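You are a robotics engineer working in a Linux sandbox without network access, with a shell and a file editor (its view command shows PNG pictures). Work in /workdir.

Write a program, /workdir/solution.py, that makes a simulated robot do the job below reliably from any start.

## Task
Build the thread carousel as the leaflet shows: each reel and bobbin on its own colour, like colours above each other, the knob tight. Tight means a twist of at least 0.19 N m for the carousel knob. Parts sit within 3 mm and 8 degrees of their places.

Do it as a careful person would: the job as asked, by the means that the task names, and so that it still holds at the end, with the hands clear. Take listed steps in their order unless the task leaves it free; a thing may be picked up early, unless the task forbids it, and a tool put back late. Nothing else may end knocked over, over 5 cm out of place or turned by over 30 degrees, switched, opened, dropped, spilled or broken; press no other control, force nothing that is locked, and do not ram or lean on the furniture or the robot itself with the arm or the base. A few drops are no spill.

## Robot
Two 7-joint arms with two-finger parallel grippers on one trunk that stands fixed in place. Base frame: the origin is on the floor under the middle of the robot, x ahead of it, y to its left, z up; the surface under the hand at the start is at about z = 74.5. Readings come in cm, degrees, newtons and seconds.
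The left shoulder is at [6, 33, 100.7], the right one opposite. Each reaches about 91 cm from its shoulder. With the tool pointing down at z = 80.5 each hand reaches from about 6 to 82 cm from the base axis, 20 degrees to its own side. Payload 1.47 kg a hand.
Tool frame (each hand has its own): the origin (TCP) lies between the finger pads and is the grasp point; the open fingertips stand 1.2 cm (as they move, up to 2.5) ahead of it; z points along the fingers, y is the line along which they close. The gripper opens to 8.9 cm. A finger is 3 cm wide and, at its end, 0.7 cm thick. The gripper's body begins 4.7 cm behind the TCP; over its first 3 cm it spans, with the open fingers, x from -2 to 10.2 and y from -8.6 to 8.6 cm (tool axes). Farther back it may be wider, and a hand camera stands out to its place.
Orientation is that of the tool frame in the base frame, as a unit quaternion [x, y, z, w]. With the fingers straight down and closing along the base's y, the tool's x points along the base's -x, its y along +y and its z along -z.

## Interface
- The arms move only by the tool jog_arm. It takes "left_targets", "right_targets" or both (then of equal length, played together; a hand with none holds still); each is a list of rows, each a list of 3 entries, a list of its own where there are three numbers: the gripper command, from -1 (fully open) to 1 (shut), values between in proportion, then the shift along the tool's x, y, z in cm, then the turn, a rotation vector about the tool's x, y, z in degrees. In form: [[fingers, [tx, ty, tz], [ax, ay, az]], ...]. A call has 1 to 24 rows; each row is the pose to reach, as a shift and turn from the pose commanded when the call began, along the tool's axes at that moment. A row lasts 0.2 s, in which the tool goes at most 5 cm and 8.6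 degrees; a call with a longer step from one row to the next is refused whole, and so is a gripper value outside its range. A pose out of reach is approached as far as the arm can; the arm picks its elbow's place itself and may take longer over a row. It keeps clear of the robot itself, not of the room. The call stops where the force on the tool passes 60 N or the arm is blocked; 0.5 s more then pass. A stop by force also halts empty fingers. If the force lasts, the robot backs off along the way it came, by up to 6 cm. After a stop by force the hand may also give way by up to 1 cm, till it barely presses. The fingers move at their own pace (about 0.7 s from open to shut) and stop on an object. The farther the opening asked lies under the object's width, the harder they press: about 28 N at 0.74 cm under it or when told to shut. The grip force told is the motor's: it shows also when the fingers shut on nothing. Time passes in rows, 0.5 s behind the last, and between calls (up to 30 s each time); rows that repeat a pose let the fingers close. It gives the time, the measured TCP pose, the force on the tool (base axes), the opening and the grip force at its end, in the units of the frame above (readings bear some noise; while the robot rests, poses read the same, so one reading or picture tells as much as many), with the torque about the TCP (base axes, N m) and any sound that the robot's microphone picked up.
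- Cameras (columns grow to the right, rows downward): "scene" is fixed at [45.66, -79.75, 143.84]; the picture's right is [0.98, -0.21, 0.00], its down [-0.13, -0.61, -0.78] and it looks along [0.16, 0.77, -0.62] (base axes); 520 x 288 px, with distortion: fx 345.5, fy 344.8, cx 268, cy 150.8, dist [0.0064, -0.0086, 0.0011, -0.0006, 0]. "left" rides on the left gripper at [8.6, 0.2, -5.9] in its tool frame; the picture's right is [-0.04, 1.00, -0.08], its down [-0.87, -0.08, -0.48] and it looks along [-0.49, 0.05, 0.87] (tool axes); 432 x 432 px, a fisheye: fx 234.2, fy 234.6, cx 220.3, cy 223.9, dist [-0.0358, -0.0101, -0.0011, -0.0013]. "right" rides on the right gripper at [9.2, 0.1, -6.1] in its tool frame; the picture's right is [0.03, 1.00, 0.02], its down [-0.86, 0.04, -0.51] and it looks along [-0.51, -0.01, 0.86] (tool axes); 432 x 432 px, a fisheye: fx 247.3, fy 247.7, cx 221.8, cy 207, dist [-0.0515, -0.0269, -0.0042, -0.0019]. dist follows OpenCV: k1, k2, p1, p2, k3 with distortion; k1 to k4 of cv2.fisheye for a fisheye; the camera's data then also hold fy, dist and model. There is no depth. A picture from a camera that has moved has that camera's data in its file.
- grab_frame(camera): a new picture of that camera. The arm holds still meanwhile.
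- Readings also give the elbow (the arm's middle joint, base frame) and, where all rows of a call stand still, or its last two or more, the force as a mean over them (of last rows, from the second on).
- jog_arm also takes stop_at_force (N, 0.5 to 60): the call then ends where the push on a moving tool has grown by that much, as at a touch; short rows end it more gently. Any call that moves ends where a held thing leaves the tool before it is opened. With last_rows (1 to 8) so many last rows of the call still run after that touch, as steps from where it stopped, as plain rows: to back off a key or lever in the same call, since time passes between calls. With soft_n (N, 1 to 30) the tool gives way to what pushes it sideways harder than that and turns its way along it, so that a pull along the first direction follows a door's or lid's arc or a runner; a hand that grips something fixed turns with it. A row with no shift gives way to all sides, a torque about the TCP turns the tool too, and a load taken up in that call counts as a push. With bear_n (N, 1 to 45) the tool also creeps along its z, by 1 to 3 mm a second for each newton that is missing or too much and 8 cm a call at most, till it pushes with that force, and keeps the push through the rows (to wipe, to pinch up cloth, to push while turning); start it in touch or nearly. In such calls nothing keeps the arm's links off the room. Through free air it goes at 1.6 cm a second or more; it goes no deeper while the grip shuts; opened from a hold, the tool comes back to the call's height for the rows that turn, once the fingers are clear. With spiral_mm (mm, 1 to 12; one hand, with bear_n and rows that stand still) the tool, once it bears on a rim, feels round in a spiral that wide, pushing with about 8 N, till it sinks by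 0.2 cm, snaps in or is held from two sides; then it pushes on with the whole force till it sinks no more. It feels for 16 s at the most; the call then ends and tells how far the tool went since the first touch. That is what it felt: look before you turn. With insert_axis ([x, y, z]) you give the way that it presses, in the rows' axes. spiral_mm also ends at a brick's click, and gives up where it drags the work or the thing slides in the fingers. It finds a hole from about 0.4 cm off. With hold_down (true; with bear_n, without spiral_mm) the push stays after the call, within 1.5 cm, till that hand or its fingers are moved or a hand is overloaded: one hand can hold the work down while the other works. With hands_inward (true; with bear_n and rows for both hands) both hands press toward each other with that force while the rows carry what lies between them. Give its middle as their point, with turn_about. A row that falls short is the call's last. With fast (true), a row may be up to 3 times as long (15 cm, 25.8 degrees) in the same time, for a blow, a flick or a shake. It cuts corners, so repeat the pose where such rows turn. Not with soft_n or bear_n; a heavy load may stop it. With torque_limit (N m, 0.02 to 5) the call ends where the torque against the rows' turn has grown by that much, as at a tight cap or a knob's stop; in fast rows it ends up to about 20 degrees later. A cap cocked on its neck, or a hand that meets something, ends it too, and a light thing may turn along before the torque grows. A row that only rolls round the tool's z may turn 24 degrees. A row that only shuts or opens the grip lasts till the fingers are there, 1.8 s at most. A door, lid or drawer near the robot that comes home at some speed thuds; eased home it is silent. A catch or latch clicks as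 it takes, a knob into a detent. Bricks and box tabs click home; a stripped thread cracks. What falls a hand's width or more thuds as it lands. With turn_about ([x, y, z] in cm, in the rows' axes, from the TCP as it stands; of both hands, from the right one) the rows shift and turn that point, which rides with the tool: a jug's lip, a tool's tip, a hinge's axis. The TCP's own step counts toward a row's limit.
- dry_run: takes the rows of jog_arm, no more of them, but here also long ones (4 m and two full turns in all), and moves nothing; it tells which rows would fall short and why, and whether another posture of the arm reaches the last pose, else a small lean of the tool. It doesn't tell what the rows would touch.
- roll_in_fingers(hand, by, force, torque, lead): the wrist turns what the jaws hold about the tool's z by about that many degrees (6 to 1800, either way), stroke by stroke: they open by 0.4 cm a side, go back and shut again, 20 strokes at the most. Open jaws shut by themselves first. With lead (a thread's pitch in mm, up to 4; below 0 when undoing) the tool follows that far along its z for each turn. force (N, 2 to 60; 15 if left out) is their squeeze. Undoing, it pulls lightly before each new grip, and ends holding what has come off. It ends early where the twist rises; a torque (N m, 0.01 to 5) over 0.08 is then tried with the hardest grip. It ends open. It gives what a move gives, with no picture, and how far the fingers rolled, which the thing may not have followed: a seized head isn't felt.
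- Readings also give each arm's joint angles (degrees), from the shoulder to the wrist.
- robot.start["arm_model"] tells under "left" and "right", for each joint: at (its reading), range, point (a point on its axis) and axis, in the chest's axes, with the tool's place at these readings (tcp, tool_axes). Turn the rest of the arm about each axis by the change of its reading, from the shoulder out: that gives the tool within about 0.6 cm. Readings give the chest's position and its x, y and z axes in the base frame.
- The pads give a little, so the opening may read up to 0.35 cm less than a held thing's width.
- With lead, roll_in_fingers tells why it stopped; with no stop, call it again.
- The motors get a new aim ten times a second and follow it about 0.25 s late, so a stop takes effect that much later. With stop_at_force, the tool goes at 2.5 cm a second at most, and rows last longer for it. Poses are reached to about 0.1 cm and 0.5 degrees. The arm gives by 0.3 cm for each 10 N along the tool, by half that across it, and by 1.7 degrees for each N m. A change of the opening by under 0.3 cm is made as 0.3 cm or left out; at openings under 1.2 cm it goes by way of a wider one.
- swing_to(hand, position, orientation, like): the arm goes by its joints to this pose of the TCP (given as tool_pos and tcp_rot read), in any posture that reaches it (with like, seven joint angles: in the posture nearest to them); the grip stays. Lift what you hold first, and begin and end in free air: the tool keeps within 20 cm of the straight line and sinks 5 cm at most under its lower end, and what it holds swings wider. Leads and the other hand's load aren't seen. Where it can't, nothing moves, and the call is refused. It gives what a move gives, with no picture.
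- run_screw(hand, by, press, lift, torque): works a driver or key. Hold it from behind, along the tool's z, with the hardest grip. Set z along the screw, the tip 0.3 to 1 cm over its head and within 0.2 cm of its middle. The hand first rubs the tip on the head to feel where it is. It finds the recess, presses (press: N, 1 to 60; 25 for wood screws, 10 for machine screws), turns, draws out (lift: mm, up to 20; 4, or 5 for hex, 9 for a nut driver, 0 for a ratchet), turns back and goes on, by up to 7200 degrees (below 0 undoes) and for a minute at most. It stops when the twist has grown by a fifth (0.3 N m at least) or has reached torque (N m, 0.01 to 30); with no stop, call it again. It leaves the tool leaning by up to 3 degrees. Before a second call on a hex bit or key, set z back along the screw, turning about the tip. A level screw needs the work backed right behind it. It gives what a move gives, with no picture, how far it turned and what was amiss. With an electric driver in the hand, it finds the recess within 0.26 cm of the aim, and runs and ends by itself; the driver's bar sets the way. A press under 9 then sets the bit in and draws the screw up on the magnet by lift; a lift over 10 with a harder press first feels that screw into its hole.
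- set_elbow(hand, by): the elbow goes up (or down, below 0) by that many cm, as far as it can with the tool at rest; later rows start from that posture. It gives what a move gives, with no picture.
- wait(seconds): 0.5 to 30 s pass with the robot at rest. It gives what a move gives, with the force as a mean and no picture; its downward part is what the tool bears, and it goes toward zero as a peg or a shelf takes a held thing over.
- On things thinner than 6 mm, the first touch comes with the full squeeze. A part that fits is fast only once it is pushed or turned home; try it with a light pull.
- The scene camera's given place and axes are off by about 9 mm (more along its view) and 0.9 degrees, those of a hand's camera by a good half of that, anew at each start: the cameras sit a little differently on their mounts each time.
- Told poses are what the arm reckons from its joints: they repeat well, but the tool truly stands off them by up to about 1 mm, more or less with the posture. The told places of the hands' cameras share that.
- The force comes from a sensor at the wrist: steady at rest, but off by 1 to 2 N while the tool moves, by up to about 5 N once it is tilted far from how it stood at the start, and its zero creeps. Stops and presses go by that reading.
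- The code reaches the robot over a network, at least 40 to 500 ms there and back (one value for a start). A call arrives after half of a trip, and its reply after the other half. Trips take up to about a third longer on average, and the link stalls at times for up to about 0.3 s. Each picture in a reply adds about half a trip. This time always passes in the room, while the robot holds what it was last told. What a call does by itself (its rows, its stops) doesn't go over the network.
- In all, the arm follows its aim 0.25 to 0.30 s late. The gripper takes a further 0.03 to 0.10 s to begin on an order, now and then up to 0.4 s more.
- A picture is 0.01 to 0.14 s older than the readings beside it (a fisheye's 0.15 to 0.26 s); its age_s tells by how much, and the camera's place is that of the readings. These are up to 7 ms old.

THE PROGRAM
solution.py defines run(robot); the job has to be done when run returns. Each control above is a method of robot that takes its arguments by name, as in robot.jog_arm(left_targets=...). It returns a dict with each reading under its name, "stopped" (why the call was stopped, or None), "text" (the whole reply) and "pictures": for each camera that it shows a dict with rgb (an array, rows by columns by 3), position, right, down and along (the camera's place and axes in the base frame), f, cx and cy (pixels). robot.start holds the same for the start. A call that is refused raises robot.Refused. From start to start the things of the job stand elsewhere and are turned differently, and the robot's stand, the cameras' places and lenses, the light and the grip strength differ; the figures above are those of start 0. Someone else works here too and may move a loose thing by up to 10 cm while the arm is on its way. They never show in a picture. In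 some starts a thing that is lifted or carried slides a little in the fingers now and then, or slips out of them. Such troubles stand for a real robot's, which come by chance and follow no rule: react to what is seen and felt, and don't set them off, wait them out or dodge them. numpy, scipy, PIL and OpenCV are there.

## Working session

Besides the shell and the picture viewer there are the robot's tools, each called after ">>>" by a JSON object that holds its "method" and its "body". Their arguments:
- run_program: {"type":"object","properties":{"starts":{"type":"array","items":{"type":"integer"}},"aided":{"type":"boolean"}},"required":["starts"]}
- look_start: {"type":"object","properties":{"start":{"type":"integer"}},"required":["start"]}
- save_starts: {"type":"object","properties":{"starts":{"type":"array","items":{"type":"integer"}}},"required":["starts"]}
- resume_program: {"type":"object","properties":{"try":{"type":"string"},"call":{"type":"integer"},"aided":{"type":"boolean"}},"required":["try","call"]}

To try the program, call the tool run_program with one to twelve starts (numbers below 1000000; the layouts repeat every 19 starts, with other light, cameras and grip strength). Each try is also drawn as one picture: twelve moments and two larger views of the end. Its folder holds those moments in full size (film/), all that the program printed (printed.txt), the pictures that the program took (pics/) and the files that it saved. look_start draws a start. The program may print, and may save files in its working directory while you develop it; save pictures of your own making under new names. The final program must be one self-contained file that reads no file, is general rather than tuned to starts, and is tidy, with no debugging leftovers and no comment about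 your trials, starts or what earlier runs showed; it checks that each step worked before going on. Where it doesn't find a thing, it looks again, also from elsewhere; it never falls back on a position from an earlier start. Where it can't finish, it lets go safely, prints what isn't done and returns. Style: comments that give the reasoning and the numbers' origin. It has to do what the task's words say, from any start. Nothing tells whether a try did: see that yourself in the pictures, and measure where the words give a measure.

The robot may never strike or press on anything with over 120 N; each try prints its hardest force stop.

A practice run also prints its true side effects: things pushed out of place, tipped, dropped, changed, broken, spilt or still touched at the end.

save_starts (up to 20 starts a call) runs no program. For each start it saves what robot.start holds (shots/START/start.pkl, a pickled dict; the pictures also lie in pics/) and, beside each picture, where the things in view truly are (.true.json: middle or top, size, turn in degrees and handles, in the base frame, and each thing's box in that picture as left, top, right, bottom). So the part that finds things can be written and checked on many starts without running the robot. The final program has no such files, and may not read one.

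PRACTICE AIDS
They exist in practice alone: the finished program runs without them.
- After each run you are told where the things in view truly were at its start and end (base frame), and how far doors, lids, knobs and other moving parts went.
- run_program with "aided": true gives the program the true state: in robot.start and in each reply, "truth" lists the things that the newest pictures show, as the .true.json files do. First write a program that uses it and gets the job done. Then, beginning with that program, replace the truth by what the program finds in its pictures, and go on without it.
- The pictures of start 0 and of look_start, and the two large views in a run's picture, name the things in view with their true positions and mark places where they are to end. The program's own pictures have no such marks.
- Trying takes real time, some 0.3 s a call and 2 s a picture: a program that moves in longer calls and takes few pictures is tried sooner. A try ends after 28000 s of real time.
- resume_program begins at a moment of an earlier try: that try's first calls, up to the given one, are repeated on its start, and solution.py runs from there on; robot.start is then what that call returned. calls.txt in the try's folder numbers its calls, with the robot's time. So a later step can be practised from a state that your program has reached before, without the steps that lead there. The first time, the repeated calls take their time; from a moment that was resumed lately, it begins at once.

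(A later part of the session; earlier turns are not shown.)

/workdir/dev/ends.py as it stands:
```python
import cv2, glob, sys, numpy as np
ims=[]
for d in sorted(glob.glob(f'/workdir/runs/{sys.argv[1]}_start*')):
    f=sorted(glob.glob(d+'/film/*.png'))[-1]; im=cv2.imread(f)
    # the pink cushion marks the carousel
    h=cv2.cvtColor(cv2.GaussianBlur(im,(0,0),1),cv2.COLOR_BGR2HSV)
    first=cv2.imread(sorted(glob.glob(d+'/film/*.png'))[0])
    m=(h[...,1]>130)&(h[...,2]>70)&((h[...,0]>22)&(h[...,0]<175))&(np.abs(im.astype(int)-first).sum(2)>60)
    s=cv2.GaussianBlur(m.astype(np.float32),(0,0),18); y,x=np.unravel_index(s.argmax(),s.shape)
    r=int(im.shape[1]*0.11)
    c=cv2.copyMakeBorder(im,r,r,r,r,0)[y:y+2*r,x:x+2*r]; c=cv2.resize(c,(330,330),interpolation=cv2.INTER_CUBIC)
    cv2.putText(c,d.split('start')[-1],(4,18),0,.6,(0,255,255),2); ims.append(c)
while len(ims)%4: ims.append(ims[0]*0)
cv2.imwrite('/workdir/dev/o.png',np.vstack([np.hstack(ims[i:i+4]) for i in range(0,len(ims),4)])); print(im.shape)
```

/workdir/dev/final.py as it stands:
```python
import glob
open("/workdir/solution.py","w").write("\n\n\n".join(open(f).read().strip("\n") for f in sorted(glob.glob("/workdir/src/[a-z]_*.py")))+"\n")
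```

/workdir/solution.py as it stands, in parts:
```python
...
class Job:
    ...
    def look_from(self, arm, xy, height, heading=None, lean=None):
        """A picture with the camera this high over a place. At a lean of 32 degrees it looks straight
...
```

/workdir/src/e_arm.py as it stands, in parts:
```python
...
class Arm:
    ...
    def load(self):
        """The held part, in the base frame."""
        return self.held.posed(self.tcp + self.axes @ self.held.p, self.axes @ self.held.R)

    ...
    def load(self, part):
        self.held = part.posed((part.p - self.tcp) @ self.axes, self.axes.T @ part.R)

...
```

```bash
cd /workdir && cat runs/036_*/log.txt | grep MARK | awk '{k=$4" "$5; if(!(k in lo)||$6<lo[k])lo[k]=$6; if(!(k in hi)||$6>hi[k])hi[k]=$6; if(!(k in s)||$7<s[k])s[k]=$7; n[k]++} END{for(k in n)print k,n[k],"mark",lo[k],hi[k],"least score",s[k]}' | sort; python dev/final.py && python -m py_compile solution.py && cp solution.py dev/final_037.py; awk 'length>120' solution.py; grep -nE "open\(|pickle|\.save|imwrite|truth|np\.load|json|recorder" solution.py; md5sum solution.py
```

```text
False bobbin 33 mark -0.01 0.31 least score 0.12
False reel 32 mark -0.22 0.04 least score -0.00
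True bobbin 14 mark 0.46 0.76 least score 0.51
True cushion 2 mark 0.51 0.56 least score 0.52
True deck 2 mark 0.85 0.89 least score 0.89
True dish 2 mark 0.62 0.64 least score 0.67
True reel 14 mark 0.45 0.66 least score 0.51
True spacer 2 mark 0.78 0.80 least score 0.83
ee4246d939d3f337420544ac5a71f399  solution.py
```

>>> {"method": "run_program", "body": {"starts": [6001,6102,6203,6304,6405,6506,6607,6708,6809,6910,7011,7112]}}

```text
start 6001: the program ran to its end; ended at 947 s after 383 calls; force stops 0; side effects: none; picture: runs/037_start6001/film.png
truly, at the start (base frame, cm): carousel base middle [58.0, -0.2, 81.3], turned 143.0 degrees; orange cotton reel middle [63.5, 29.5, 76.8], turned 145.0 degrees; orange machine bobbin middle [58.1, 29.4, 75.2], turned -71.0 degrees; green cotton reel middle [60.0, 23.9, 76.8], turned 175.0 degrees; green machine bobbin middle [54.7, 24.8, 75.2], turned -102.0 degrees; yellow cotton reel middle [67.7, 25.4, 76.8], turned -58.0 degrees; yellow machine bobbin middle [57.4, 34.1, 75.2], turned -158.0 degrees; blue cotton reel middle [77.2, 35.3, 76.0], turned 134.0 degrees; blue machine bobbin middle [48.7, 18.5, 74.5], turned 121.0 degrees; purple cotton reel middle [73.1, 20.2, 76.8], turned 9.0 degrees; purple machine bobbin middle [60.5, 38.4, 74.5], turned -83.0 degrees; red cotton reel middle [78.5, 30.0, 75.3], turned 89.0 degrees; red machine bobbin middle [55.9, 17.3, 75.2], turned 170.0 degrees; black cotton reel middle [64.8, 33.7, 76.8], turned 90.0 degrees; black machine bobbin middle [54.9, 28.9, 75.2], turned -33.0 degrees; wooden spacer middle [62.3, 17.4, 78.3], turned 53.0 degrees
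truly, at the end (base frame, cm): 
The carousel is built.

start 6102: the program ran to its end; ended at 1074 s after 391 calls; force stops 0; side effects: none; picture: runs/037_start6102/film.png
truly, at the start (base frame, cm): carousel base middle [66.8, -7.5, 81.2], turned 129.0 degrees; orange cotton reel middle [66.8, 29.2, 76.7], turned 105.0 degrees; orange machine bobbin middle [51.2, 15.0, 74.4], turned 177.0 degrees; green cotton reel middle [75.4, 18.2, 76.7], turned 39.0 degrees; green machine bobbin middle [59.6, 23.8, 75.1], turned -81.0 degrees; yellow cotton reel middle [66.8, 21.4, 76.7], turned -29.0 degrees; yellow machine bobbin middle [57.5, 16.5, 75.1], turned 63.0 degrees; blue cotton reel middle [75.8, 24.3, 76.7], turned -148.0 degrees; blue machine bobbin middle [78.8, 10.3, 74.4], turned -41.0 degrees; red cotton reel middle [80.4, 31.3, 75.9], turned 76.0 degrees; red machine bobbin middle [58.8, 28.0, 75.1], turned 18.0 degrees; purple cotton reel middle [68.0, 16.6, 76.7], turned -117.0 degrees; purple machine bobbin middle [61.8, 17.0, 75.1], turned 128.0 degrees; black cotton reel middle [59.1, 13.2, 76.7], turned 117.0 degrees; black machine bobbin middle [55.0, 26.9, 75.1], turned 63.0 degrees; wooden spacer middle [66.6, 12.8, 78.2], turned 76.0 degrees
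truly, at the end (base frame, cm): carousel base middle [47.8, -1.1, 81.2], turned 146.0 degrees; orange cotton reel middle [50.8, 3.4, 77.4], turned 129.0 degrees; orange machine bobbin middle [50.1, 2.5, 83.8], turned -126.0 degrees; green cotton reel middle [46.1, 4.1, 77.4], turned -133.0 degrees; green machine bobbin middle [46.5, 2.9, 83.8], turned -15.0 degrees; yellow cotton reel middle [42.8, 0.8, 77.4], turned 88.0 degrees; yellow machine bobbin middle [43.8, 0.3, 83.8], turned -137.0 degrees; blue cotton reel middle [43.2, -3.9, 77.4], turned 163.0 degrees; blue machine bobbin middle [44.2, -3.4, 83.8], turned -165.0 degrees; red cotton reel middle [47.1, -6.5, 77.4], turned 147.0 degrees; red machine bobbin middle [47.4, -5.3, 83.8], turned -58.0 degrees; purple cotton reel middle [51.6, -5.0, 77.4], turned -27.0 degrees; purple machine bobbin middle [50.9, -4.1, 83.8], turned 32.0 degrees; black cotton reel middle [53.2, -0.7, 77.4], turned 97.0 degrees; black machine bobbin middle [52.1, -0.6, 83.8], turned 50.0 degrees; wooden spacer middle [47.8, -1.2, 79.0], turned 79.0 degrees
The base: stopped in row 22 (right hand): the held thing left the tool; the commanded pose is now the measured one
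The carousel is built.

start 6203: the program ran to its end; ended at 1076 s after 420 calls; force stops 0; side effects: none; picture: runs/037_start6203/film.png
truly, at the start (base frame, cm): carousel base middle [66.5, -14.0, 81.8], turned -51.0 degrees; orange cotton reel middle [61.5, 20.8, 77.2], turned 148.0 degrees; orange machine bobbin middle [78.2, 3.8, 74.8], turned 25.0 degrees; red cotton reel middle [66.4, 18.8, 77.2], turned 114.0 degrees; red machine bobbin middle [71.4, 23.4, 75.6], turned 83.0 degrees; yellow cotton reel middle [50.4, 5.4, 76.4], turned -108.0 degrees; yellow machine bobbin middle [56.3, 12.5, 75.6], turned 169.0 degrees; blue cotton reel middle [49.7, 22.5, 75.7], turned -97.0 degrees; blue machine bobbin middle [55.8, 18.8, 75.6], turned -77.0 degrees; green cotton reel middle [55.5, 8.3, 77.2], turned -29.0 degrees; green machine bobbin middle [62.4, 14.6, 75.6], turned 131.0 degrees; purple cotton reel middle [66.0, 11.5, 77.2], turned -103.0 degrees; purple machine bobbin middle [58.8, 26.3, 75.6], turned 88.0 degrees; black cotton reel middle [78.7, 10.7, 76.4], turned 44.0 degrees; black machine bobbin middle [53.1, 15.6, 75.6], turned -52.0 degrees; wooden spacer middle [69.9, 4.0, 78.8], turned -149.0 degrees
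truly, at the end (base frame, cm): carousel base middle [41.0, -6.8, 81.8], turned -58.0 degrees; orange cotton reel middle [36.3, -9.7, 77.9], turned 4.0 degrees; orange machine bobbin middle [37.3, -9.1, 84.5], turned -60.0 degrees; red cotton reel middle [40.3, -12.4, 77.9], turned 97.0 degrees; red machine bobbin middle [40.5, -11.2, 84.5], turned -43.0 degrees; yellow cotton reel middle [44.9, -10.8, 77.9], turned 164.0 degrees; yellow machine bobbin middle [44.1, -9.9, 84.5], turned 31.0 degrees; blue cotton reel middle [46.6, -6.2, 77.9], turned -165.0 degrees; blue machine bobbin middle [45.5, -6.3, 84.5], turned 155.0 degrees; green cotton reel middle [44.1, -2.2, 77.9], turned 91.0 degrees; green machine bobbin middle [43.5, -3.1, 84.5], turned 172.0 degrees; purple machine bobbin middle [39.6, -2.6, 84.5], turned 124.0 degrees; black cotton reel middle [35.7, -4.9, 77.9], turned -124.0 degrees; black machine bobbin middle [36.9, -5.3, 84.5], turned 71.0 degrees; wooden spacer middle [41.1, -6.8, 79.5], turned -143.0 degrees; bobbin deck middle [41.0, -6.8, 84.5], turned -58.0 degrees
The yellow reel: it is no longer there
The orange bobbin: it slipped out
The carousel is built.

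start 6304: the program ran to its end; ended at 996 s after 406 calls; force stops 0; side effects: none; picture: runs/037_start6304/film.png
truly, at the start (base frame, cm): carousel base middle [66.0, 4.8, 82.8], turned 105.0 degrees; orange cotton reel middle [59.4, 38.2, 78.3], turned 92.0 degrees; orange machine bobbin middle [74.7, 21.0, 75.9], turned 21.0 degrees; red cotton reel middle [69.3, 39.6, 78.3], turned 60.0 degrees; red machine bobbin middle [54.9, 27.4, 76.7], turned -110.0 degrees; yellow cotton reel middle [46.0, 40.5, 77.5], turned 170.0 degrees; yellow machine bobbin middle [50.9, 34.7, 76.7], turned -110.0 degrees; purple cotton reel middle [60.1, 27.1, 78.3], turned 114.0 degrees; purple machine bobbin middle [55.7, 37.5, 76.7], turned 137.0 degrees; green cotton reel middle [58.0, 33.2, 78.3], turned -100.0 degrees; green machine bobbin middle [51.0, 38.3, 76.7], turned -43.0 degrees; blue cotton reel middle [59.6, 21.2, 78.3], turned 1.0 degrees; blue machine bobbin middle [48.5, 21.6, 76.7], turned -132.0 degrees; black cotton reel middle [72.2, 30.1, 77.5], turned 88.0 degrees; black machine bobbin middle [49.3, 23.5, 76.7], turned -122.0 degrees; wooden spacer middle [73.3, 35.0, 79.1], turned 22.0 degrees
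truly, at the end (base frame, cm): 
The yellow reel: it slipped out
The carousel is built.

start 6405: the program ran to its end; ended at 1105 s after 404 calls; force stops 0; side effects: none; picture: runs/037_start6405/film.png
truly, at the start (base frame, cm): carousel base middle [65.4, -10.2, 82.0], turned 34.0 degrees; orange cotton reel middle [68.6, 21.6, 77.3], turned -19.0 degrees; orange machine bobbin middle [48.8, 20.0, 74.8], turned -35.0 degrees; purple cotton reel middle [61.7, 15.3, 77.3], turned 54.0 degrees; purple machine bobbin middle [65.7, 30.4, 75.6], turned 161.0 degrees; yellow cotton reel middle [55.0, 32.8, 76.5], turned 174.0 degrees; yellow machine bobbin middle [56.3, 13.8, 75.6], turned -123.0 degrees; green cotton reel middle [66.8, 16.3, 77.3], turned -58.0 degrees; green machine bobbin middle [61.4, 21.3, 75.6], turned 75.0 degrees; blue cotton reel middle [75.6, 28.2, 77.3], turned -67.0 degrees; blue machine bobbin middle [64.7, 26.3, 75.6], turned -93.0 degrees; red cotton reel middle [73.2, 4.3, 75.7], turned 8.0 degrees; red machine bobbin middle [53.9, 23.8, 75.6], turned 75.0 degrees; black cotton reel middle [61.7, 32.3, 76.5], turned 12.0 degrees; black machine bobbin middle [53.0, 17.6, 75.6], turned -98.0 degrees; wooden spacer middle [66.8, 10.2, 78.9], turned -175.0 degrees
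truly, at the end (base frame, cm): 
The red reel: it slipped out
The carousel is built.

start 6506: the program ran to its end; ended at 1115 s after 400 calls; force stops 0; side effects: none; picture: runs/037_start6506/film.png
truly, at the start (base frame, cm): carousel base middle [62.2, 11.4, 82.2], turned 40.0 degrees; green cotton reel middle [67.7, 48.6, 77.5], turned 61.0 degrees; green machine bobbin middle [52.4, 44.8, 75.9], turned -113.0 degrees; red cotton reel middle [74.7, 40.0, 76.7], turned 126.0 degrees; red machine bobbin middle [58.6, 31.6, 75.9], turned 99.0 degrees; yellow cotton reel middle [75.8, 27.0, 76.7], turned -2.0 degrees; yellow machine bobbin middle [58.7, 41.7, 75.9], turned -88.0 degrees; orange cotton reel middle [56.4, 35.8, 77.5], turned -130.0 degrees; orange machine bobbin middle [47.9, 26.3, 75.1], turned -2.0 degrees; purple cotton reel middle [63.9, 35.6, 77.5], turned 148.0 degrees; purple machine bobbin middle [49.4, 42.4, 75.9], turned 51.0 degrees; blue cotton reel middle [58.7, 48.3, 77.5], turned -70.0 degrees; blue machine bobbin middle [54.8, 40.6, 75.9], turned 158.0 degrees; black cotton reel middle [77.2, 33.3, 76.0], turned -74.0 degrees; black machine bobbin middle [51.6, 39.4, 75.9], turned 49.0 degrees; wooden spacer middle [67.7, 31.3, 79.1], turned 99.0 degrees
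truly, at the end (base frame, cm): 
The carousel is built.

start 6607: the program ran to its end; ended at 1009 s after 411 calls; force stops 0; side effects: none; picture: runs/037_start6607/film.png
truly, at the start (base frame, cm): carousel base middle [57.9, -7.5, 81.9], turned -166.0 degrees; blue cotton reel middle [77.0, 5.9, 76.6], turned 18.0 degrees; blue machine bobbin middle [50.4, 28.1, 75.0], turned -132.0 degrees; green cotton reel middle [67.3, 19.3, 77.3], turned 108.0 degrees; green machine bobbin middle [60.7, 17.3, 75.7], turned 59.0 degrees; yellow cotton reel middle [75.1, 25.6, 77.3], turned 2.0 degrees; yellow machine bobbin middle [57.6, 21.8, 75.7], turned 17.0 degrees; red cotton reel middle [73.2, 21.0, 77.3], turned 64.0 degrees; red machine bobbin middle [56.1, 14.6, 75.7], turned 152.0 degrees; orange cotton reel middle [70.8, 16.7, 77.3], turned -54.0 degrees; orange machine bobbin middle [77.6, 19.0, 75.0], turned -160.0 degrees; purple cotton reel middle [66.9, 25.7, 77.3], turned -72.0 degrees; purple machine bobbin middle [59.1, 29.1, 75.7], turned 142.0 degrees; black cotton reel middle [64.5, 15.1, 77.3], turned 74.0 degrees; black machine bobbin middle [54.5, 20.5, 75.7], turned -5.0 degrees; wooden spacer middle [49.4, 13.6, 78.2], turned 25.0 degrees
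truly, at the end (base frame, cm): carousel base middle [45.6, -2.2, 81.9], turned -163.0 degrees; blue cotton reel middle [44.0, 3.1, 78.1], turned 80.0 degrees; blue machine bobbin middle [44.6, 2.1, 84.7], turned -116.0 degrees; green cotton reel middle [40.4, -0.2, 78.1], turned -27.0 degrees; green machine bobbin middle [41.6, -0.3, 84.7], turned -176.0 degrees; yellow cotton reel middle [40.8, -5.0, 78.1], turned 12.0 degrees; yellow machine bobbin middle [41.7, -4.2, 84.7], turned -103.0 degrees; red cotton reel middle [44.7, -7.7, 78.1], turned 119.0 degrees; red machine bobbin middle [44.7, -6.5, 84.7], turned -114.0 degrees; orange cotton reel middle [49.4, -6.3, 78.1], turned 28.0 degrees; orange machine bobbin middle [48.4, -5.6, 84.7], turned 171.0 degrees; purple cotton reel middle [51.1, -1.8, 78.1], turned -78.0 degrees; purple machine bobbin middle [50.0, -2.1, 84.7], turned 141.0 degrees; black cotton reel middle [48.8, 2.4, 78.1], turned 75.0 degrees; black machine bobbin middle [48.3, 1.2, 84.7], turned 15.0 degrees; wooden spacer middle [45.6, -2.3, 79.7], turned 17.0 degrees
The deck: it slipped out
The carousel is built.

start 6708: the program ran to its end; ended at 923 s after 386 calls; force stops 0; side effects: none; picture: runs/037_start6708/film.png
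truly, at the start (base frame, cm): carousel base middle [58.1, -0.9, 82.3], turned 157.0 degrees; red cotton reel middle [73.2, 29.6, 77.6], turned -25.0 degrees; red machine bobbin middle [53.8, 30.7, 76.0], turned 112.0 degrees; orange cotton reel middle [66.0, 30.1, 77.6], turned 80.0 degrees; orange machine bobbin middle [77.5, 21.6, 75.2], turned 167.0 degrees; yellow cotton reel middle [66.7, 23.2, 77.6], turned -170.0 degrees; yellow machine bobbin middle [59.4, 22.4, 76.0], turned 150.0 degrees; green cotton reel middle [71.1, 16.8, 77.6], turned -152.0 degrees; green machine bobbin middle [52.8, 15.9, 76.0], turned -46.0 degrees; blue cotton reel middle [59.3, 16.8, 77.6], turned 170.0 degrees; blue machine bobbin middle [59.0, 32.5, 76.0], turned -78.0 degrees; purple cotton reel middle [60.6, 28.0, 77.6], turned -130.0 degrees; purple machine bobbin middle [55.6, 19.1, 76.0], turned -137.0 degrees; black cotton reel middle [49.8, 23.9, 76.9], turned 0.0 degrees; black machine bobbin middle [54.9, 26.4, 76.0], turned -92.0 degrees; wooden spacer middle [71.2, 9.2, 78.5], turned -104.0 degrees
truly, at the end (base frame, cm): carousel base middle [47.7, -0.3, 82.3], turned 161.0 degrees; red cotton reel middle [49.7, 5.1, 78.4], turned -133.0 degrees; red machine bobbin middle [49.3, 3.8, 85.2], turned 158.0 degrees; orange machine bobbin middle [45.5, 3.5, 85.2], turned -107.0 degrees; yellow machine bobbin middle [43.3, 0.3, 85.2], turned 36.0 degrees; green machine bobbin middle [44.5, -3.4, 85.2], turned 13.0 degrees; blue cotton reel middle [48.4, -6.0, 78.4], turned 179.0 degrees; blue machine bobbin middle [48.2, -4.8, 85.2], turned -154.0 degrees; purple cotton reel middle [52.6, -3.4, 78.4], turned 114.0 degrees; purple machine bobbin middle [51.5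, -2.8, 85.2], turned 78.0 degrees; black cotton reel middle [53.1, 1.5, 78.4], turned 7.0 degrees; black machine bobbin middle [52.0, 1.0, 85.2], turned 133.0 degrees; bobbin deck middle [47.7, -0.3, 85.1], turned 159.0 degrees; brass dish middle [47.8, -0.3, 86.9], turned 179.0 degrees; pink pincushion middle [47.7, -0.3, 87.7], turned -136.0 degrees; carousel knob middle [47.7, -0.3, 89.5], turned -97.0 degrees
The carousel is built.

start 6809: the program ran to its end; ended at 950 s after 400 calls; force stops 0; side effects: none; picture: runs/037_start6809/film.png
truly, at the start (base frame, cm): carousel base middle [65.5, -4.7, 81.3], turned 8.0 degrees; blue cotton reel middle [73.1, 32.6, 76.0], turned -45.0 degrees; blue machine bobbin middle [51.8, 13.9, 75.2], turned -75.0 degrees; green cotton reel middle [68.4, 16.8, 76.8], turned 14.0 degrees; green machine bobbin middle [50.1, 22.2, 75.2], turned -123.0 degrees; yellow cotton reel middle [74.7, 19.4, 76.0], turned -112.0 degrees; yellow machine bobbin middle [64.7, 13.8, 75.2], turned 102.0 degrees; red cotton reel middle [61.9, 19.2, 76.8], turned 141.0 degrees; red machine bobbin middle [58.4, 27.8, 75.2], turned 44.0 degrees; orange cotton reel middle [55.6, 14.2, 76.8], turned 51.0 degrees; orange machine bobbin middle [66.1, 33.1, 74.5], turned -38.0 degrees; purple cotton reel middle [63.2, 23.8, 76.8], turned 42.0 degrees; purple machine bobbin middle [56.9, 19.1, 75.2], turned 177.0 degrees; black cotton reel middle [71.1, 12.6, 76.8], turned 102.0 degrees; black machine bobbin middle [51.9, 25.5, 75.2], turned 84.0 degrees; wooden spacer middle [45.5, 23.9, 77.6], turned 26.0 degrees
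truly, at the end (base frame, cm): carousel base middle [43.3, -3.6, 81.3], turned 24.0 degrees; blue machine bobbin middle [45.3, -7.4, 84.0], turned 146.0 degrees; green cotton reel middle [48.7, -4.9, 77.5], turned 38.0 degrees; green machine bobbin middle [47.6, -4.4, 84.0], turned -59.0 degrees; yellow cotton reel middle [47.7, -0.2, 77.5], turned -14.0 degrees; yellow machine bobbin middle [46.6, -0.8, 84.0], turned 43.0 degrees; red cotton reel middle [43.5, 1.9, 77.5], turned -7.0 degrees; red machine bobbin middle [43.2, 0.7, 84.0], turned 37.0 degrees; orange cotton reel middle [39.1, 0.0, 77.5], turned -106.0 degrees; orange machine bobbin middle [39.9, -1.0, 84.0], turned -1.0 degrees; purple cotton reel middle [38.0, -4.6, 77.5], turned 148.0 degrees; purple machine bobbin middle [39.2, -4.7, 84.0], turned -58.0 degrees; black cotton reel middle [40.9, -8.4, 77.5], turned 57.0 degrees; black machine bobbin middle [41.6, -7.5, 84.0], turned -93.0 degrees; bobbin deck middle [43.3, -3.6, 83.9], turned 27.0 degrees; brass dish middle [43.3, -3.6, 85.7], turned -9.0 degrees
The deck: it slipped out
The cushion: it is no longer there
The carousel is built.

start 6910: the program ran to its end; ended at 993 s after 398 calls; force stops 0; side effects: none; picture: runs/037_start6910/film.png
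truly, at the start (base frame, cm): carousel base middle [55.4, -1.8, 81.8], turned 90.0 degrees; orange cotton reel middle [57.9, 30.7, 77.2], turned 106.0 degrees; orange machine bobbin middle [51.8, 30.5, 75.6], turned -62.0 degrees; green cotton reel middle [60.6, 20.9, 77.2], turned 124.0 degrees; green machine bobbin middle [46.5, 30.4, 75.6], turned 174.0 degrees; yellow cotton reel middle [69.5, 8.6, 76.5], turned 25.0 degrees; yellow machine bobbin middle [62.7, 13.7, 75.6], turned -32.0 degrees; blue cotton reel middle [53.0, 16.5, 77.2], turned -93.0 degrees; blue machine bobbin middle [43.5, 24.9, 74.8], turned 113.0 degrees; purple cotton reel middle [61.8, 27.5, 77.2], turned 171.0 degrees; purple machine bobbin middle [51.4, 21.4, 75.6], turned 114.0 degrees; red cotton reel middle [71.9, 23.9, 76.5], turned -47.0 degrees; red machine bobbin middle [57.2, 27.8, 75.6], turned 88.0 degrees; black cotton reel middle [73.2, 16.5, 75.7], turned 107.0 degrees; black machine bobbin middle [48.2, 20.8, 75.6], turned 160.0 degrees; wooden spacer middle [65.0, 32.0, 78.8], turned -118.0 degrees
truly, at the end (base frame, cm): 
The knob: it is no longer there
The carousel is built.

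start 7011: the program ran to its end; ended at 920 s after 364 calls; force stops 0; side effects: none; picture: runs/037_start7011/film.png
truly, at the start (base frame, cm): carousel base middle [71.2, -4.5, 82.1], turned 126.0 degrees; orange cotton reel middle [64.2, 30.1, 77.5], turned -126.0 degrees; orange machine bobbin middle [48.4, 20.7, 75.1], turned 73.0 degrees; red cotton reel middle [66.1, 18.4, 77.5], turned 33.0 degrees; red machine bobbin middle [60.7, 30.4, 75.8], turned 63.0 degrees; yellow cotton reel middle [73.5, 34.7, 76.7], turned -5.0 degrees; yellow machine bobbin middle [60.4, 26.4, 75.8], turned -34.0 degrees; blue cotton reel middle [48.0, 32.9, 76.7], turned -106.0 degrees; blue machine bobbin middle [56.6, 19.2, 75.8], turned -161.0 degrees; green cotton reel middle [72.2, 27.0, 77.5], turned -97.0 degrees; green machine bobbin middle [53.2, 20.2, 75.8], turned 46.0 degrees; purple cotton reel middle [65.2, 24.3, 77.5], turned 108.0 degrees; purple machine bobbin middle [53.1, 14.6, 75.8], turned -17.0 degrees; black cotton reel middle [76.3, 28.5, 76.7], turned -175.0 degrees; black machine bobbin middle [53.5, 27.0, 75.8], turned -50.0 degrees; wooden spacer middle [74.1, 14.9, 79.0], turned 164.0 degrees
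truly, at the end (base frame, cm): carousel base middle [38.9, -6.9, 82.1], turned 93.0 degrees; orange cotton reel middle [44.6, -6.6, 78.2], turned -20.0 degrees; orange machine bobbin middle [43.3, -6.4, 84.8], turned 70.0 degrees; red cotton reel middle [42.2, -2.4, 78.2], turned 172.0 degrees; red machine bobbin middle [41.3, -3.2, 84.8], turned -66.0 degrees; yellow cotton reel middle [37.5, -1.5, 78.2], turned -30.0 degrees; yellow machine bobbin middle [37.5, -2.7, 84.8], turned -175.0 degrees; blue cotton reel middle [33.8, -4.8, 78.2], turned 115.0 degrees; blue machine bobbin middle [34.8, -5.4, 84.8], turned 1.0 degrees; green cotton reel middle [34.1, -9.6, 78.2], turned 99.0 degrees; green machine bobbin middle [35.2, -9.2, 84.8], turned 106.0 degrees; purple machine bobbin middle [38.4, -11.2, 84.8], turned -32.0 degrees; black machine bobbin middle [42.0, -10.0, 84.8], turned -176.0 degrees; bobbin deck middle [39.0, -6.9, 84.8], turned 96.0 degrees; brass dish middle [39.0, -6.9, 86.6], turned 103.0 degrees; pink pincushion middle [39.0, -6.9, 87.4], turned -27.0 degrees
The carousel is built.

start 7112: the program ran to its end; ended at 1043 s after 375 calls; force stops 0; side effects: none; picture: runs/037_start7112/film.png
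truly, at the start (base frame, cm): carousel base middle [61.4, -7.8, 82.1], turned 98.0 degrees; red cotton reel middle [75.5, 16.3, 77.5], turned 43.0 degrees; red machine bobbin middle [52.8, 19.8, 75.9], turned 56.0 degrees; green cotton reel middle [65.5, 30.4, 77.5], turned 66.0 degrees; green machine bobbin middle [54.8, 29.6, 75.9], turned 3.0 degrees; yellow cotton reel middle [50.7, 14.3, 76.8], turned 53.0 degrees; yellow machine bobbin middle [54.6, 15.2, 75.9], turned -82.0 degrees; blue cotton reel middle [60.3, 18.7, 77.5], turned 62.0 degrees; blue machine bobbin middle [61.6, 27.0, 75.9], turned -140.0 degrees; orange cotton reel middle [66.1, 17.5, 77.5], turned -42.0 degrees; orange machine bobbin middle [58.1, 10.6, 75.9], turned 84.0 degrees; purple cotton reel middle [64.6, 22.8, 77.5], turned -56.0 degrees; purple machine bobbin middle [60.9, 30.4, 75.9], turned -56.0 degrees; black cotton reel middle [72.9, 33.7, 77.5], turned 118.0 degrees; black machine bobbin middle [68.9, 28.8, 75.9], turned -35.0 degrees; wooden spacer middle [79.3, 21.1, 78.3], turned 118.0 degrees
truly, at the end (base frame, cm): carousel base middle [46.3, -2.3, 82.1], turned 89.0 degrees; red cotton reel middle [52.0, -2.4, 78.3], turned -53.0 degrees; red machine bobbin middle [50.7, -2.3, 84.9], turned -18.0 degrees; green cotton reel middle [49.9, 2.0, 78.3], turned -126.0 degrees; green machine bobbin middle [49.1, 1.2, 84.9], turned -131.0 degrees; yellow cotton reel middle [45.3, 3.3, 78.3], turned 102.0 degrees; yellow machine bobbin middle [45.4, 2.0, 84.9], turned -65.0 degrees; blue cotton reel middle [41.4, 0.2, 78.3], turned -179.0 degrees; blue machine bobbin middle [42.4, -0.3, 84.9], turned 126.0 degrees; orange cotton reel middle [41.3, -4.7, 78.3], turned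 -159.0 degrees; orange machine bobbin middle [42.3, -4.1, 84.9], turned -109.0 degrees; purple cotton reel middle [45.0, -7.7, 78.3], turned -99.0 degrees; purple machine bobbin middle [45.3, -6.5, 84.9], turned 154.0 degrees; black cotton reel middle [49.8, -6.8, 78.3], turned -54.0 degrees; black machine bobbin middle [49.0, -5.7, 84.9], turned -45.0 degrees; wooden spacer middle [46.4, -2.3, 79.9], turned 125.0 degrees
The carousel is built.
```

```bash
cd /workdir && python dev/ends.py 037 && cp dev/o.png dev/ends037.png && python - <<'E'
import cv2,glob,numpy as np
ims=[]
for d in sorted(glob.glob('runs/037_*')):
    fs=sorted(glob.glob(d+'/pics/*.png'),key=lambda f:int(f.split('/')[-1].split('_')[0]))
    im=cv2.resize(cv2.imread(fs[-2])[85:295,115:325],(350,350),interpolation=cv2.INTER_CUBIC)
    im=np.clip(255*(im/255.)**0.75,0,255).astype(np.uint8)
    cv2.putText(im,d[-4:],(4,18),0,.6,(0,255,255),2); ims.append(im)
cv2.imwrite('dev/hand037.png',np.vstack([np.hstack(ims[i:i+4]) for i in range(0,12,4)]))
E
md5sum solution.py runs/037_start7112/solution.py
```

```text
(400, 640, 3)
ee4246d939d3f337420544ac5a71f399  solution.py
ee4246d939d3f337420544ac5a71f399  runs/037_start7112/solution.py
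```

View /workdir/dev/ends037.png

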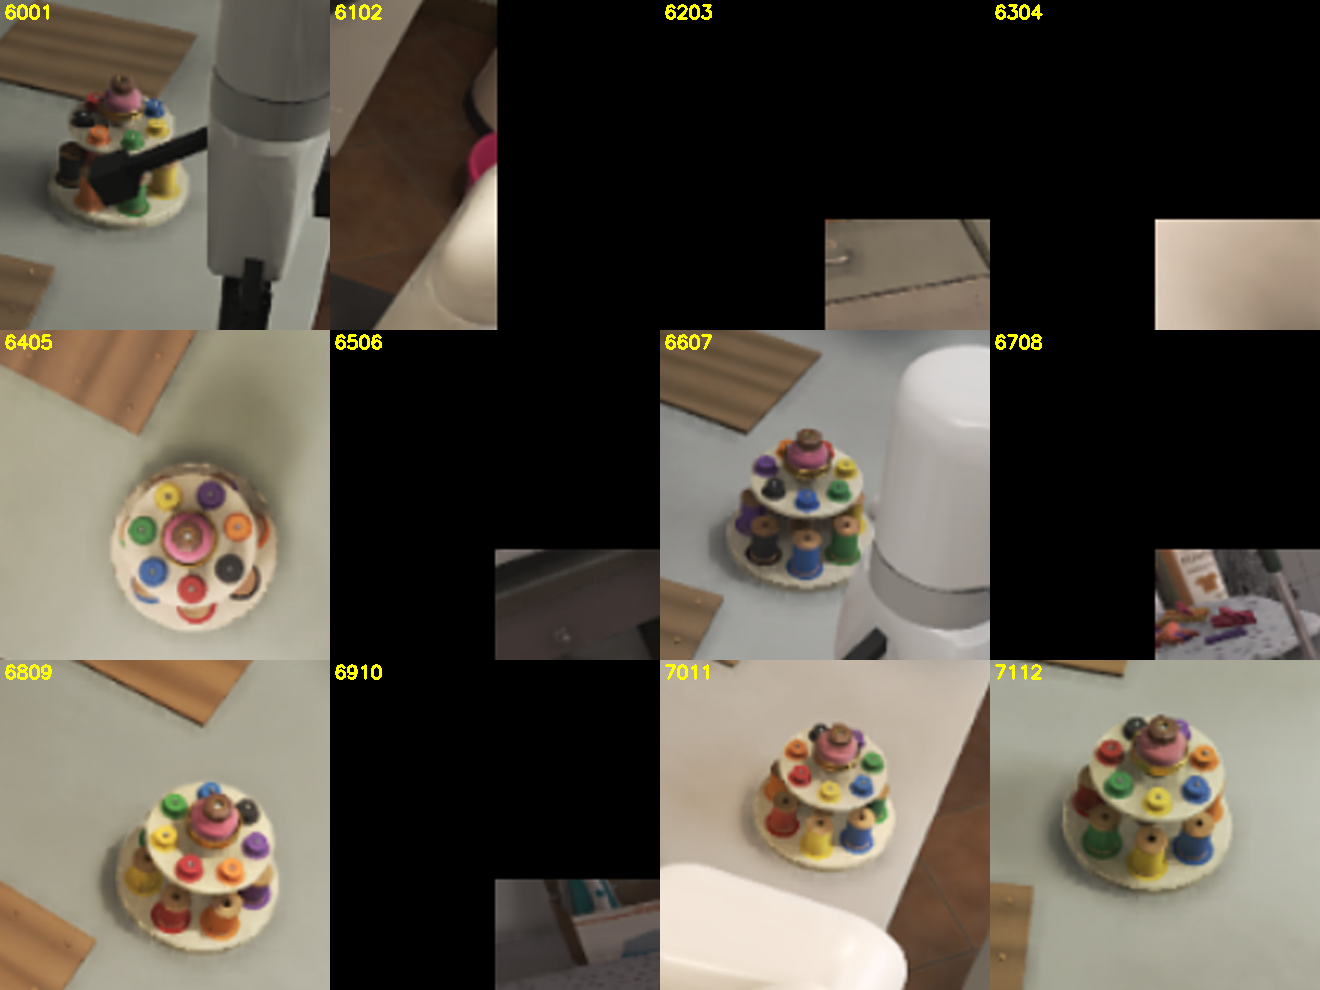

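View /workdir/dev/hand037.png

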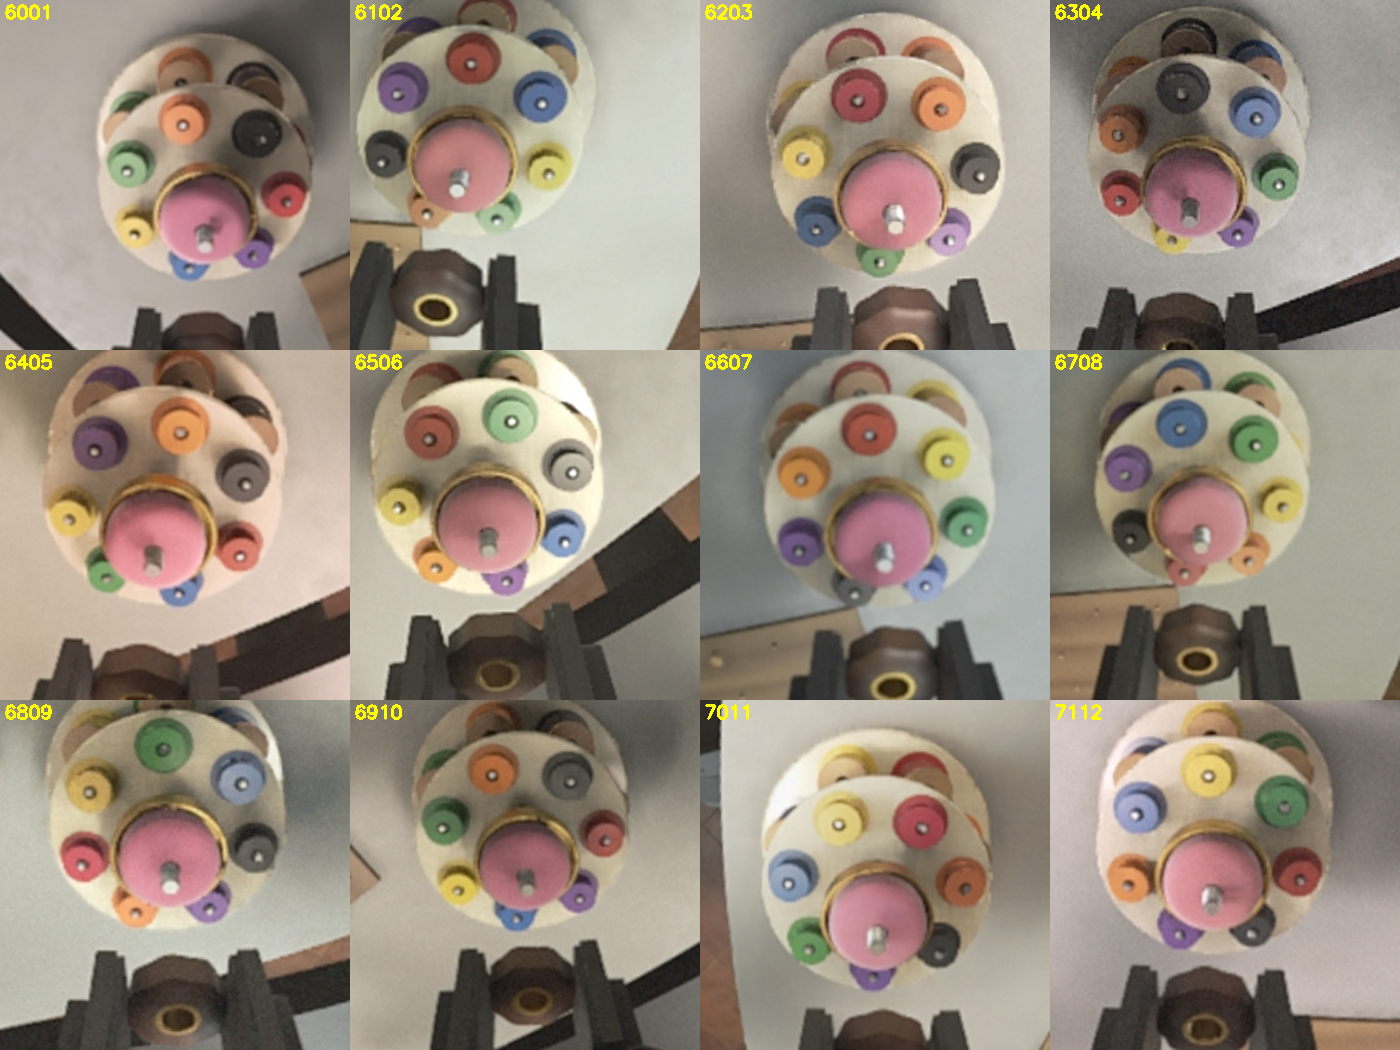

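```bash
cd /workdir && python - <<'E'
import cv2,glob,json,numpy as np
ims=[]
for d in sorted(glob.glob('runs/037_*')):
    fs=sorted(glob.glob(d+'/pics/*.png'),key=lambda f:int(f.split('/')[-1].split('_')[0]))
    J=[json.load(open(f[:-3]+'json')) for f in fs]; z=J[-2]['position'][2]
    k=next(i for i in range(70,len(fs)) if J[i]['position'][2]>z-2 and 2<J[i]['position'][2]-J[i+1]['position'][2]<6 and J[i-1]['position'][2]<z-8)
    im=cv2.resize(cv2.imread(fs[k])[15:215,120:320],(330,330),interpolation=cv2.INTER_CUBIC)
    im=np.clip(255*(im/255.)**0.75,0,255).astype(np.uint8)
    cv2.putText(im,d[-4:],(4,18),0,.6,(0,255,255),2); ims.append(im)
cv2.imwrite('dev/reels037.png',np.vstack([np.hstack(ims[i:i+4]) for i in range(0,12,4)]))
ims=[]
for s in (6102,6203,6304,6506,6708,6910):
    im=cv2.imread(sorted(glob.glob(f'runs/037_start{s}/film/*.png'))[-1])[60:360,120:520]; im=cv2.resize(im,None,fx=1.25,fy=1.25,interpolation=cv2.INTER_CUBIC)
    cv2.putText(im,str(s),(4,18),0,.6,(0,255,255),2); ims.append(im)
cv2.imwrite('dev/o.png',np.vstack([np.hstack(ims[:3]),np.hstack(ims[3:])]))
E
```

```text
(no output)
```

View /workdir/dev/reels037.png

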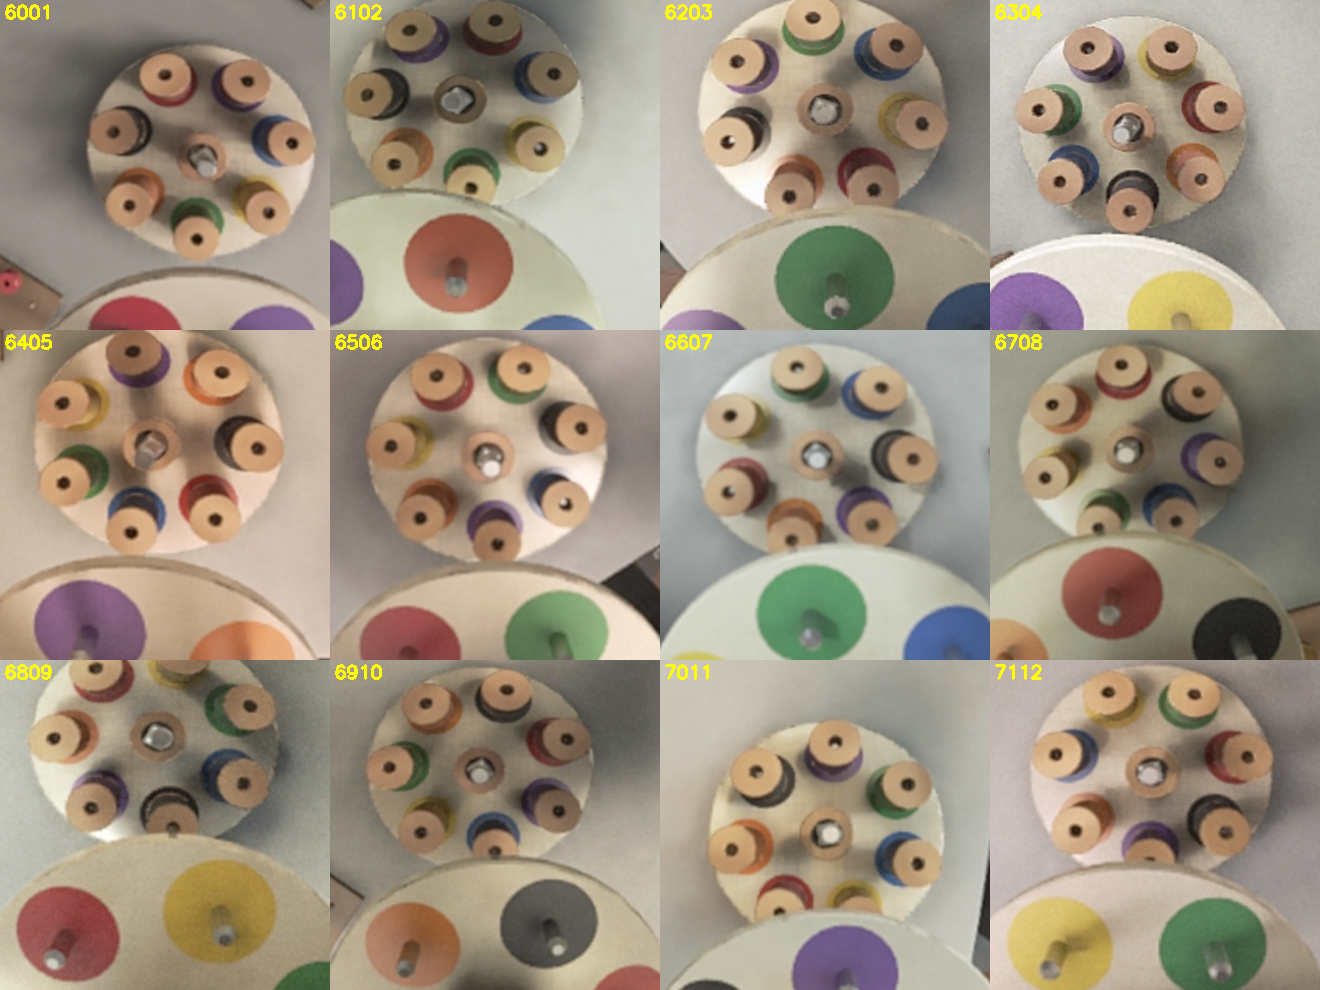

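View /workdir/dev/o.png

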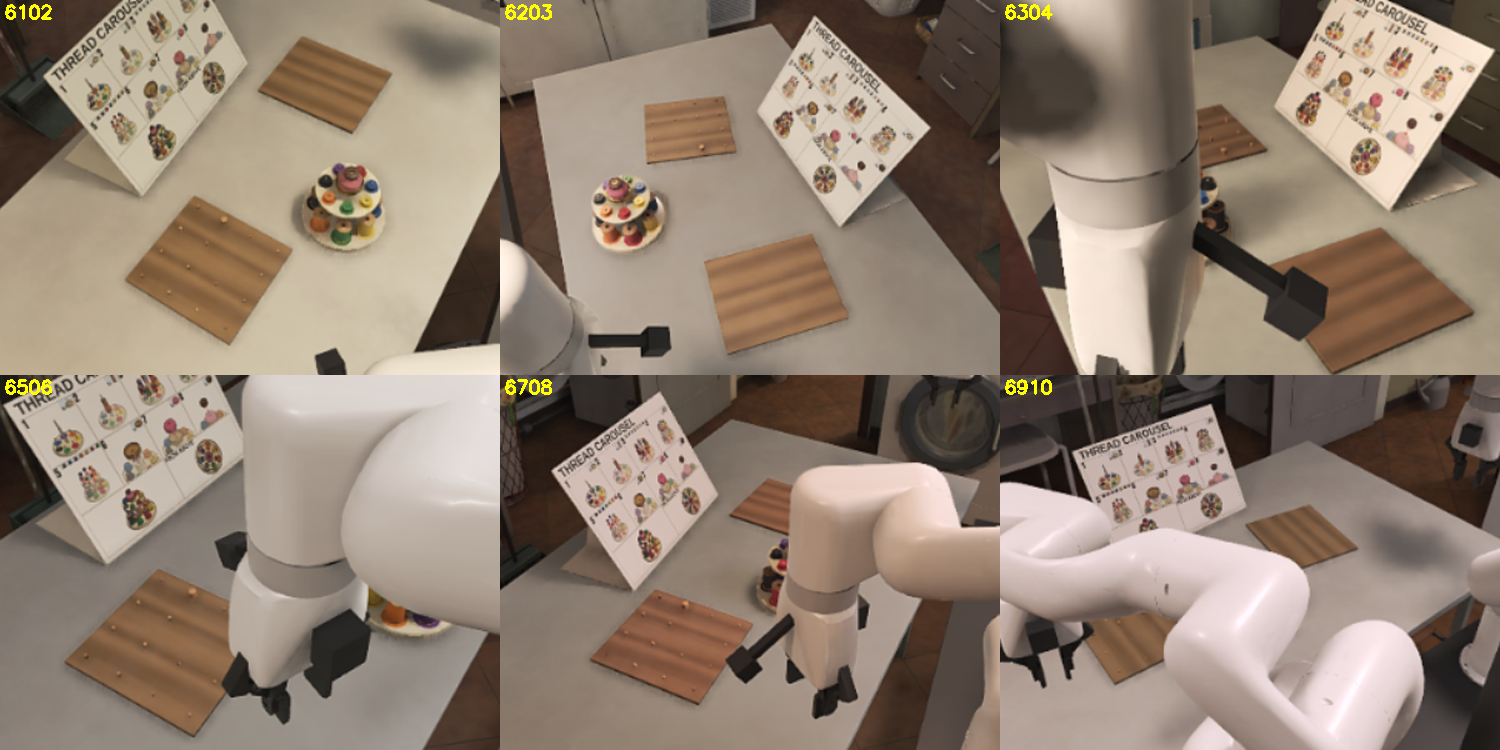

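```bash
cd /workdir && cat dev/final_037.py > solution.py && cat >> solution.py <<'E'


def run(robot):
    robot.start['pictures'] = {s: robot.grab_frame(camera=s)['pictures'][s] for s in ('left', 'right')}
    job = Job(robot); job.left.parked = True
    job.look_from(job.right, (40, -14), 30, 60, 32)
E
```

```text
(no output)
```

>>> {"method": "resume_program", "body": {"try": "037_start6304", "call": 406}}

```text
start 6304: the program ran to its end; ended at 1000 s after 4 calls; force stops 0; side effects: none; picture: runs/038_start6304/film.png
truly, at the start (base frame, cm): carousel base middle [66.0, 4.8, 82.8], turned 105.0 degrees; orange cotton reel middle [59.4, 38.2, 78.3], turned 92.0 degrees; orange machine bobbin middle [74.7, 21.0, 75.9], turned 21.0 degrees; red cotton reel middle [69.3, 39.6, 78.3], turned 60.0 degrees; red machine bobbin middle [54.9, 27.4, 76.7], turned -110.0 degrees; yellow cotton reel middle [46.0, 40.5, 77.5], turned 170.0 degrees; yellow machine bobbin middle [50.9, 34.7, 76.7], turned -110.0 degrees; purple cotton reel middle [60.1, 27.1, 78.3], turned 114.0 degrees; purple machine bobbin middle [55.7, 37.5, 76.7], turned 137.0 degrees; green cotton reel middle [58.0, 33.2, 78.3], turned -100.0 degrees; green machine bobbin middle [51.0, 38.3, 76.7], turned -43.0 degrees; blue cotton reel middle [59.6, 21.2, 78.3], turned 1.0 degrees; blue machine bobbin middle [48.5, 21.6, 76.7], turned -132.0 degrees; black cotton reel middle [72.2, 30.1, 77.5], turned 88.0 degrees; black machine bobbin middle [49.3, 23.5, 76.7], turned -122.0 degrees; wooden spacer middle [73.3, 35.0, 79.1], turned 22.0 degrees
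truly, at the end (base frame, cm):
```

>>> {"method": "resume_program", "body": {"try": "037_start6506", "call": 400}}

```text
start 6506: the program ran to its end; ended at 1121 s after 4 calls; force stops 0; side effects: none; picture: runs/039_start6506/film.png
truly, at the start (base frame, cm): carousel base middle [62.2, 11.4, 82.2], turned 40.0 degrees; green cotton reel middle [67.7, 48.6, 77.5], turned 61.0 degrees; green machine bobbin middle [52.4, 44.8, 75.9], turned -113.0 degrees; red cotton reel middle [74.7, 40.0, 76.7], turned 126.0 degrees; red machine bobbin middle [58.6, 31.6, 75.9], turned 99.0 degrees; yellow cotton reel middle [75.8, 27.0, 76.7], turned -2.0 degrees; yellow machine bobbin middle [58.7, 41.7, 75.9], turned -88.0 degrees; orange cotton reel middle [56.4, 35.8, 77.5], turned -130.0 degrees; orange machine bobbin middle [47.9, 26.3, 75.1], turned -2.0 degrees; purple cotton reel middle [63.9, 35.6, 77.5], turned 148.0 degrees; purple machine bobbin middle [49.4, 42.4, 75.9], turned 51.0 degrees; blue cotton reel middle [58.7, 48.3, 77.5], turned -70.0 degrees; blue machine bobbin middle [54.8, 40.6, 75.9], turned 158.0 degrees; black cotton reel middle [77.2, 33.3, 76.0], turned -74.0 degrees; black machine bobbin middle [51.6, 39.4, 75.9], turned 49.0 degrees; wooden spacer middle [67.7, 31.3, 79.1], turned 99.0 degrees
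truly, at the end (base frame, cm):
```

>>> {"method": "resume_program", "body": {"try": "037_start6910", "call": 398}}

```text
start 6910: the program ran to its end; ended at 998 s after 4 calls; force stops 0; side effects: none; picture: runs/040_start6910/film.png
truly, at the start (base frame, cm): carousel base middle [55.4, -1.8, 81.8], turned 90.0 degrees; orange cotton reel middle [57.9, 30.7, 77.2], turned 106.0 degrees; orange machine bobbin middle [51.8, 30.5, 75.6], turned -62.0 degrees; green cotton reel middle [60.6, 20.9, 77.2], turned 124.0 degrees; green machine bobbin middle [46.5, 30.4, 75.6], turned 174.0 degrees; yellow cotton reel middle [69.5, 8.6, 76.5], turned 25.0 degrees; yellow machine bobbin middle [62.7, 13.7, 75.6], turned -32.0 degrees; blue cotton reel middle [53.0, 16.5, 77.2], turned -93.0 degrees; blue machine bobbin middle [43.5, 24.9, 74.8], turned 113.0 degrees; purple cotton reel middle [61.8, 27.5, 77.2], turned 171.0 degrees; purple machine bobbin middle [51.4, 21.4, 75.6], turned 114.0 degrees; red cotton reel middle [71.9, 23.9, 76.5], turned -47.0 degrees; red machine bobbin middle [57.2, 27.8, 75.6], turned 88.0 degrees; black cotton reel middle [73.2, 16.5, 75.7], turned 107.0 degrees; black machine bobbin middle [48.2, 20.8, 75.6], turned 160.0 degrees; wooden spacer middle [65.0, 32.0, 78.8], turned -118.0 degrees
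truly, at the end (base frame, cm):
```

```bash
cd /workdir && cp dev/final_037.py solution.py && python -m py_compile solution.py && md5sum solution.py runs/037_start6001/solution.py && tail -5 solution.py
```

```text
ee4246d939d3f337420544ac5a71f399  solution.py
ee4246d939d3f337420544ac5a71f399  runs/037_start6001/solution.py
    missing = [title(name) for name in NAMES if name not in job.scene.fitted]
    if missing:
        print(f"Not fitted: {', '.join(missing)}.")
    else:
        print("The carousel is built." if job.tight else "The knob is not tight.")
```

```bash
cd /workdir && md5sum solution.py runs/037_start6001/solution.py && python - <<'E'
import cv2,glob,numpy as np
ims=[]
for d in ('038_start6304','039_start6506','040_start6910'):
    f=sorted(glob.glob(f'runs/{d}/pics/*.png'),key=lambda f:int(f.split('/')[-1].split('_')[0]))[-1]
    im=cv2.resize(cv2.imread(f)[0:200,120:320],(460,460),interpolation=cv2.INTER_CUBIC)
    im=np.clip(255*(im/255.)**0.75,0,255).astype(np.uint8)
    cv2.putText(im,d[-4:],(4,18),0,.6,(0,255,255),2); ims.append(im)
cv2.imwrite('dev/o.png',np.hstack(ims))
E
```

```text
ee4246d939d3f337420544ac5a71f399  solution.py
ee4246d939d3f337420544ac5a71f399  runs/037_start6001/solution.py
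```

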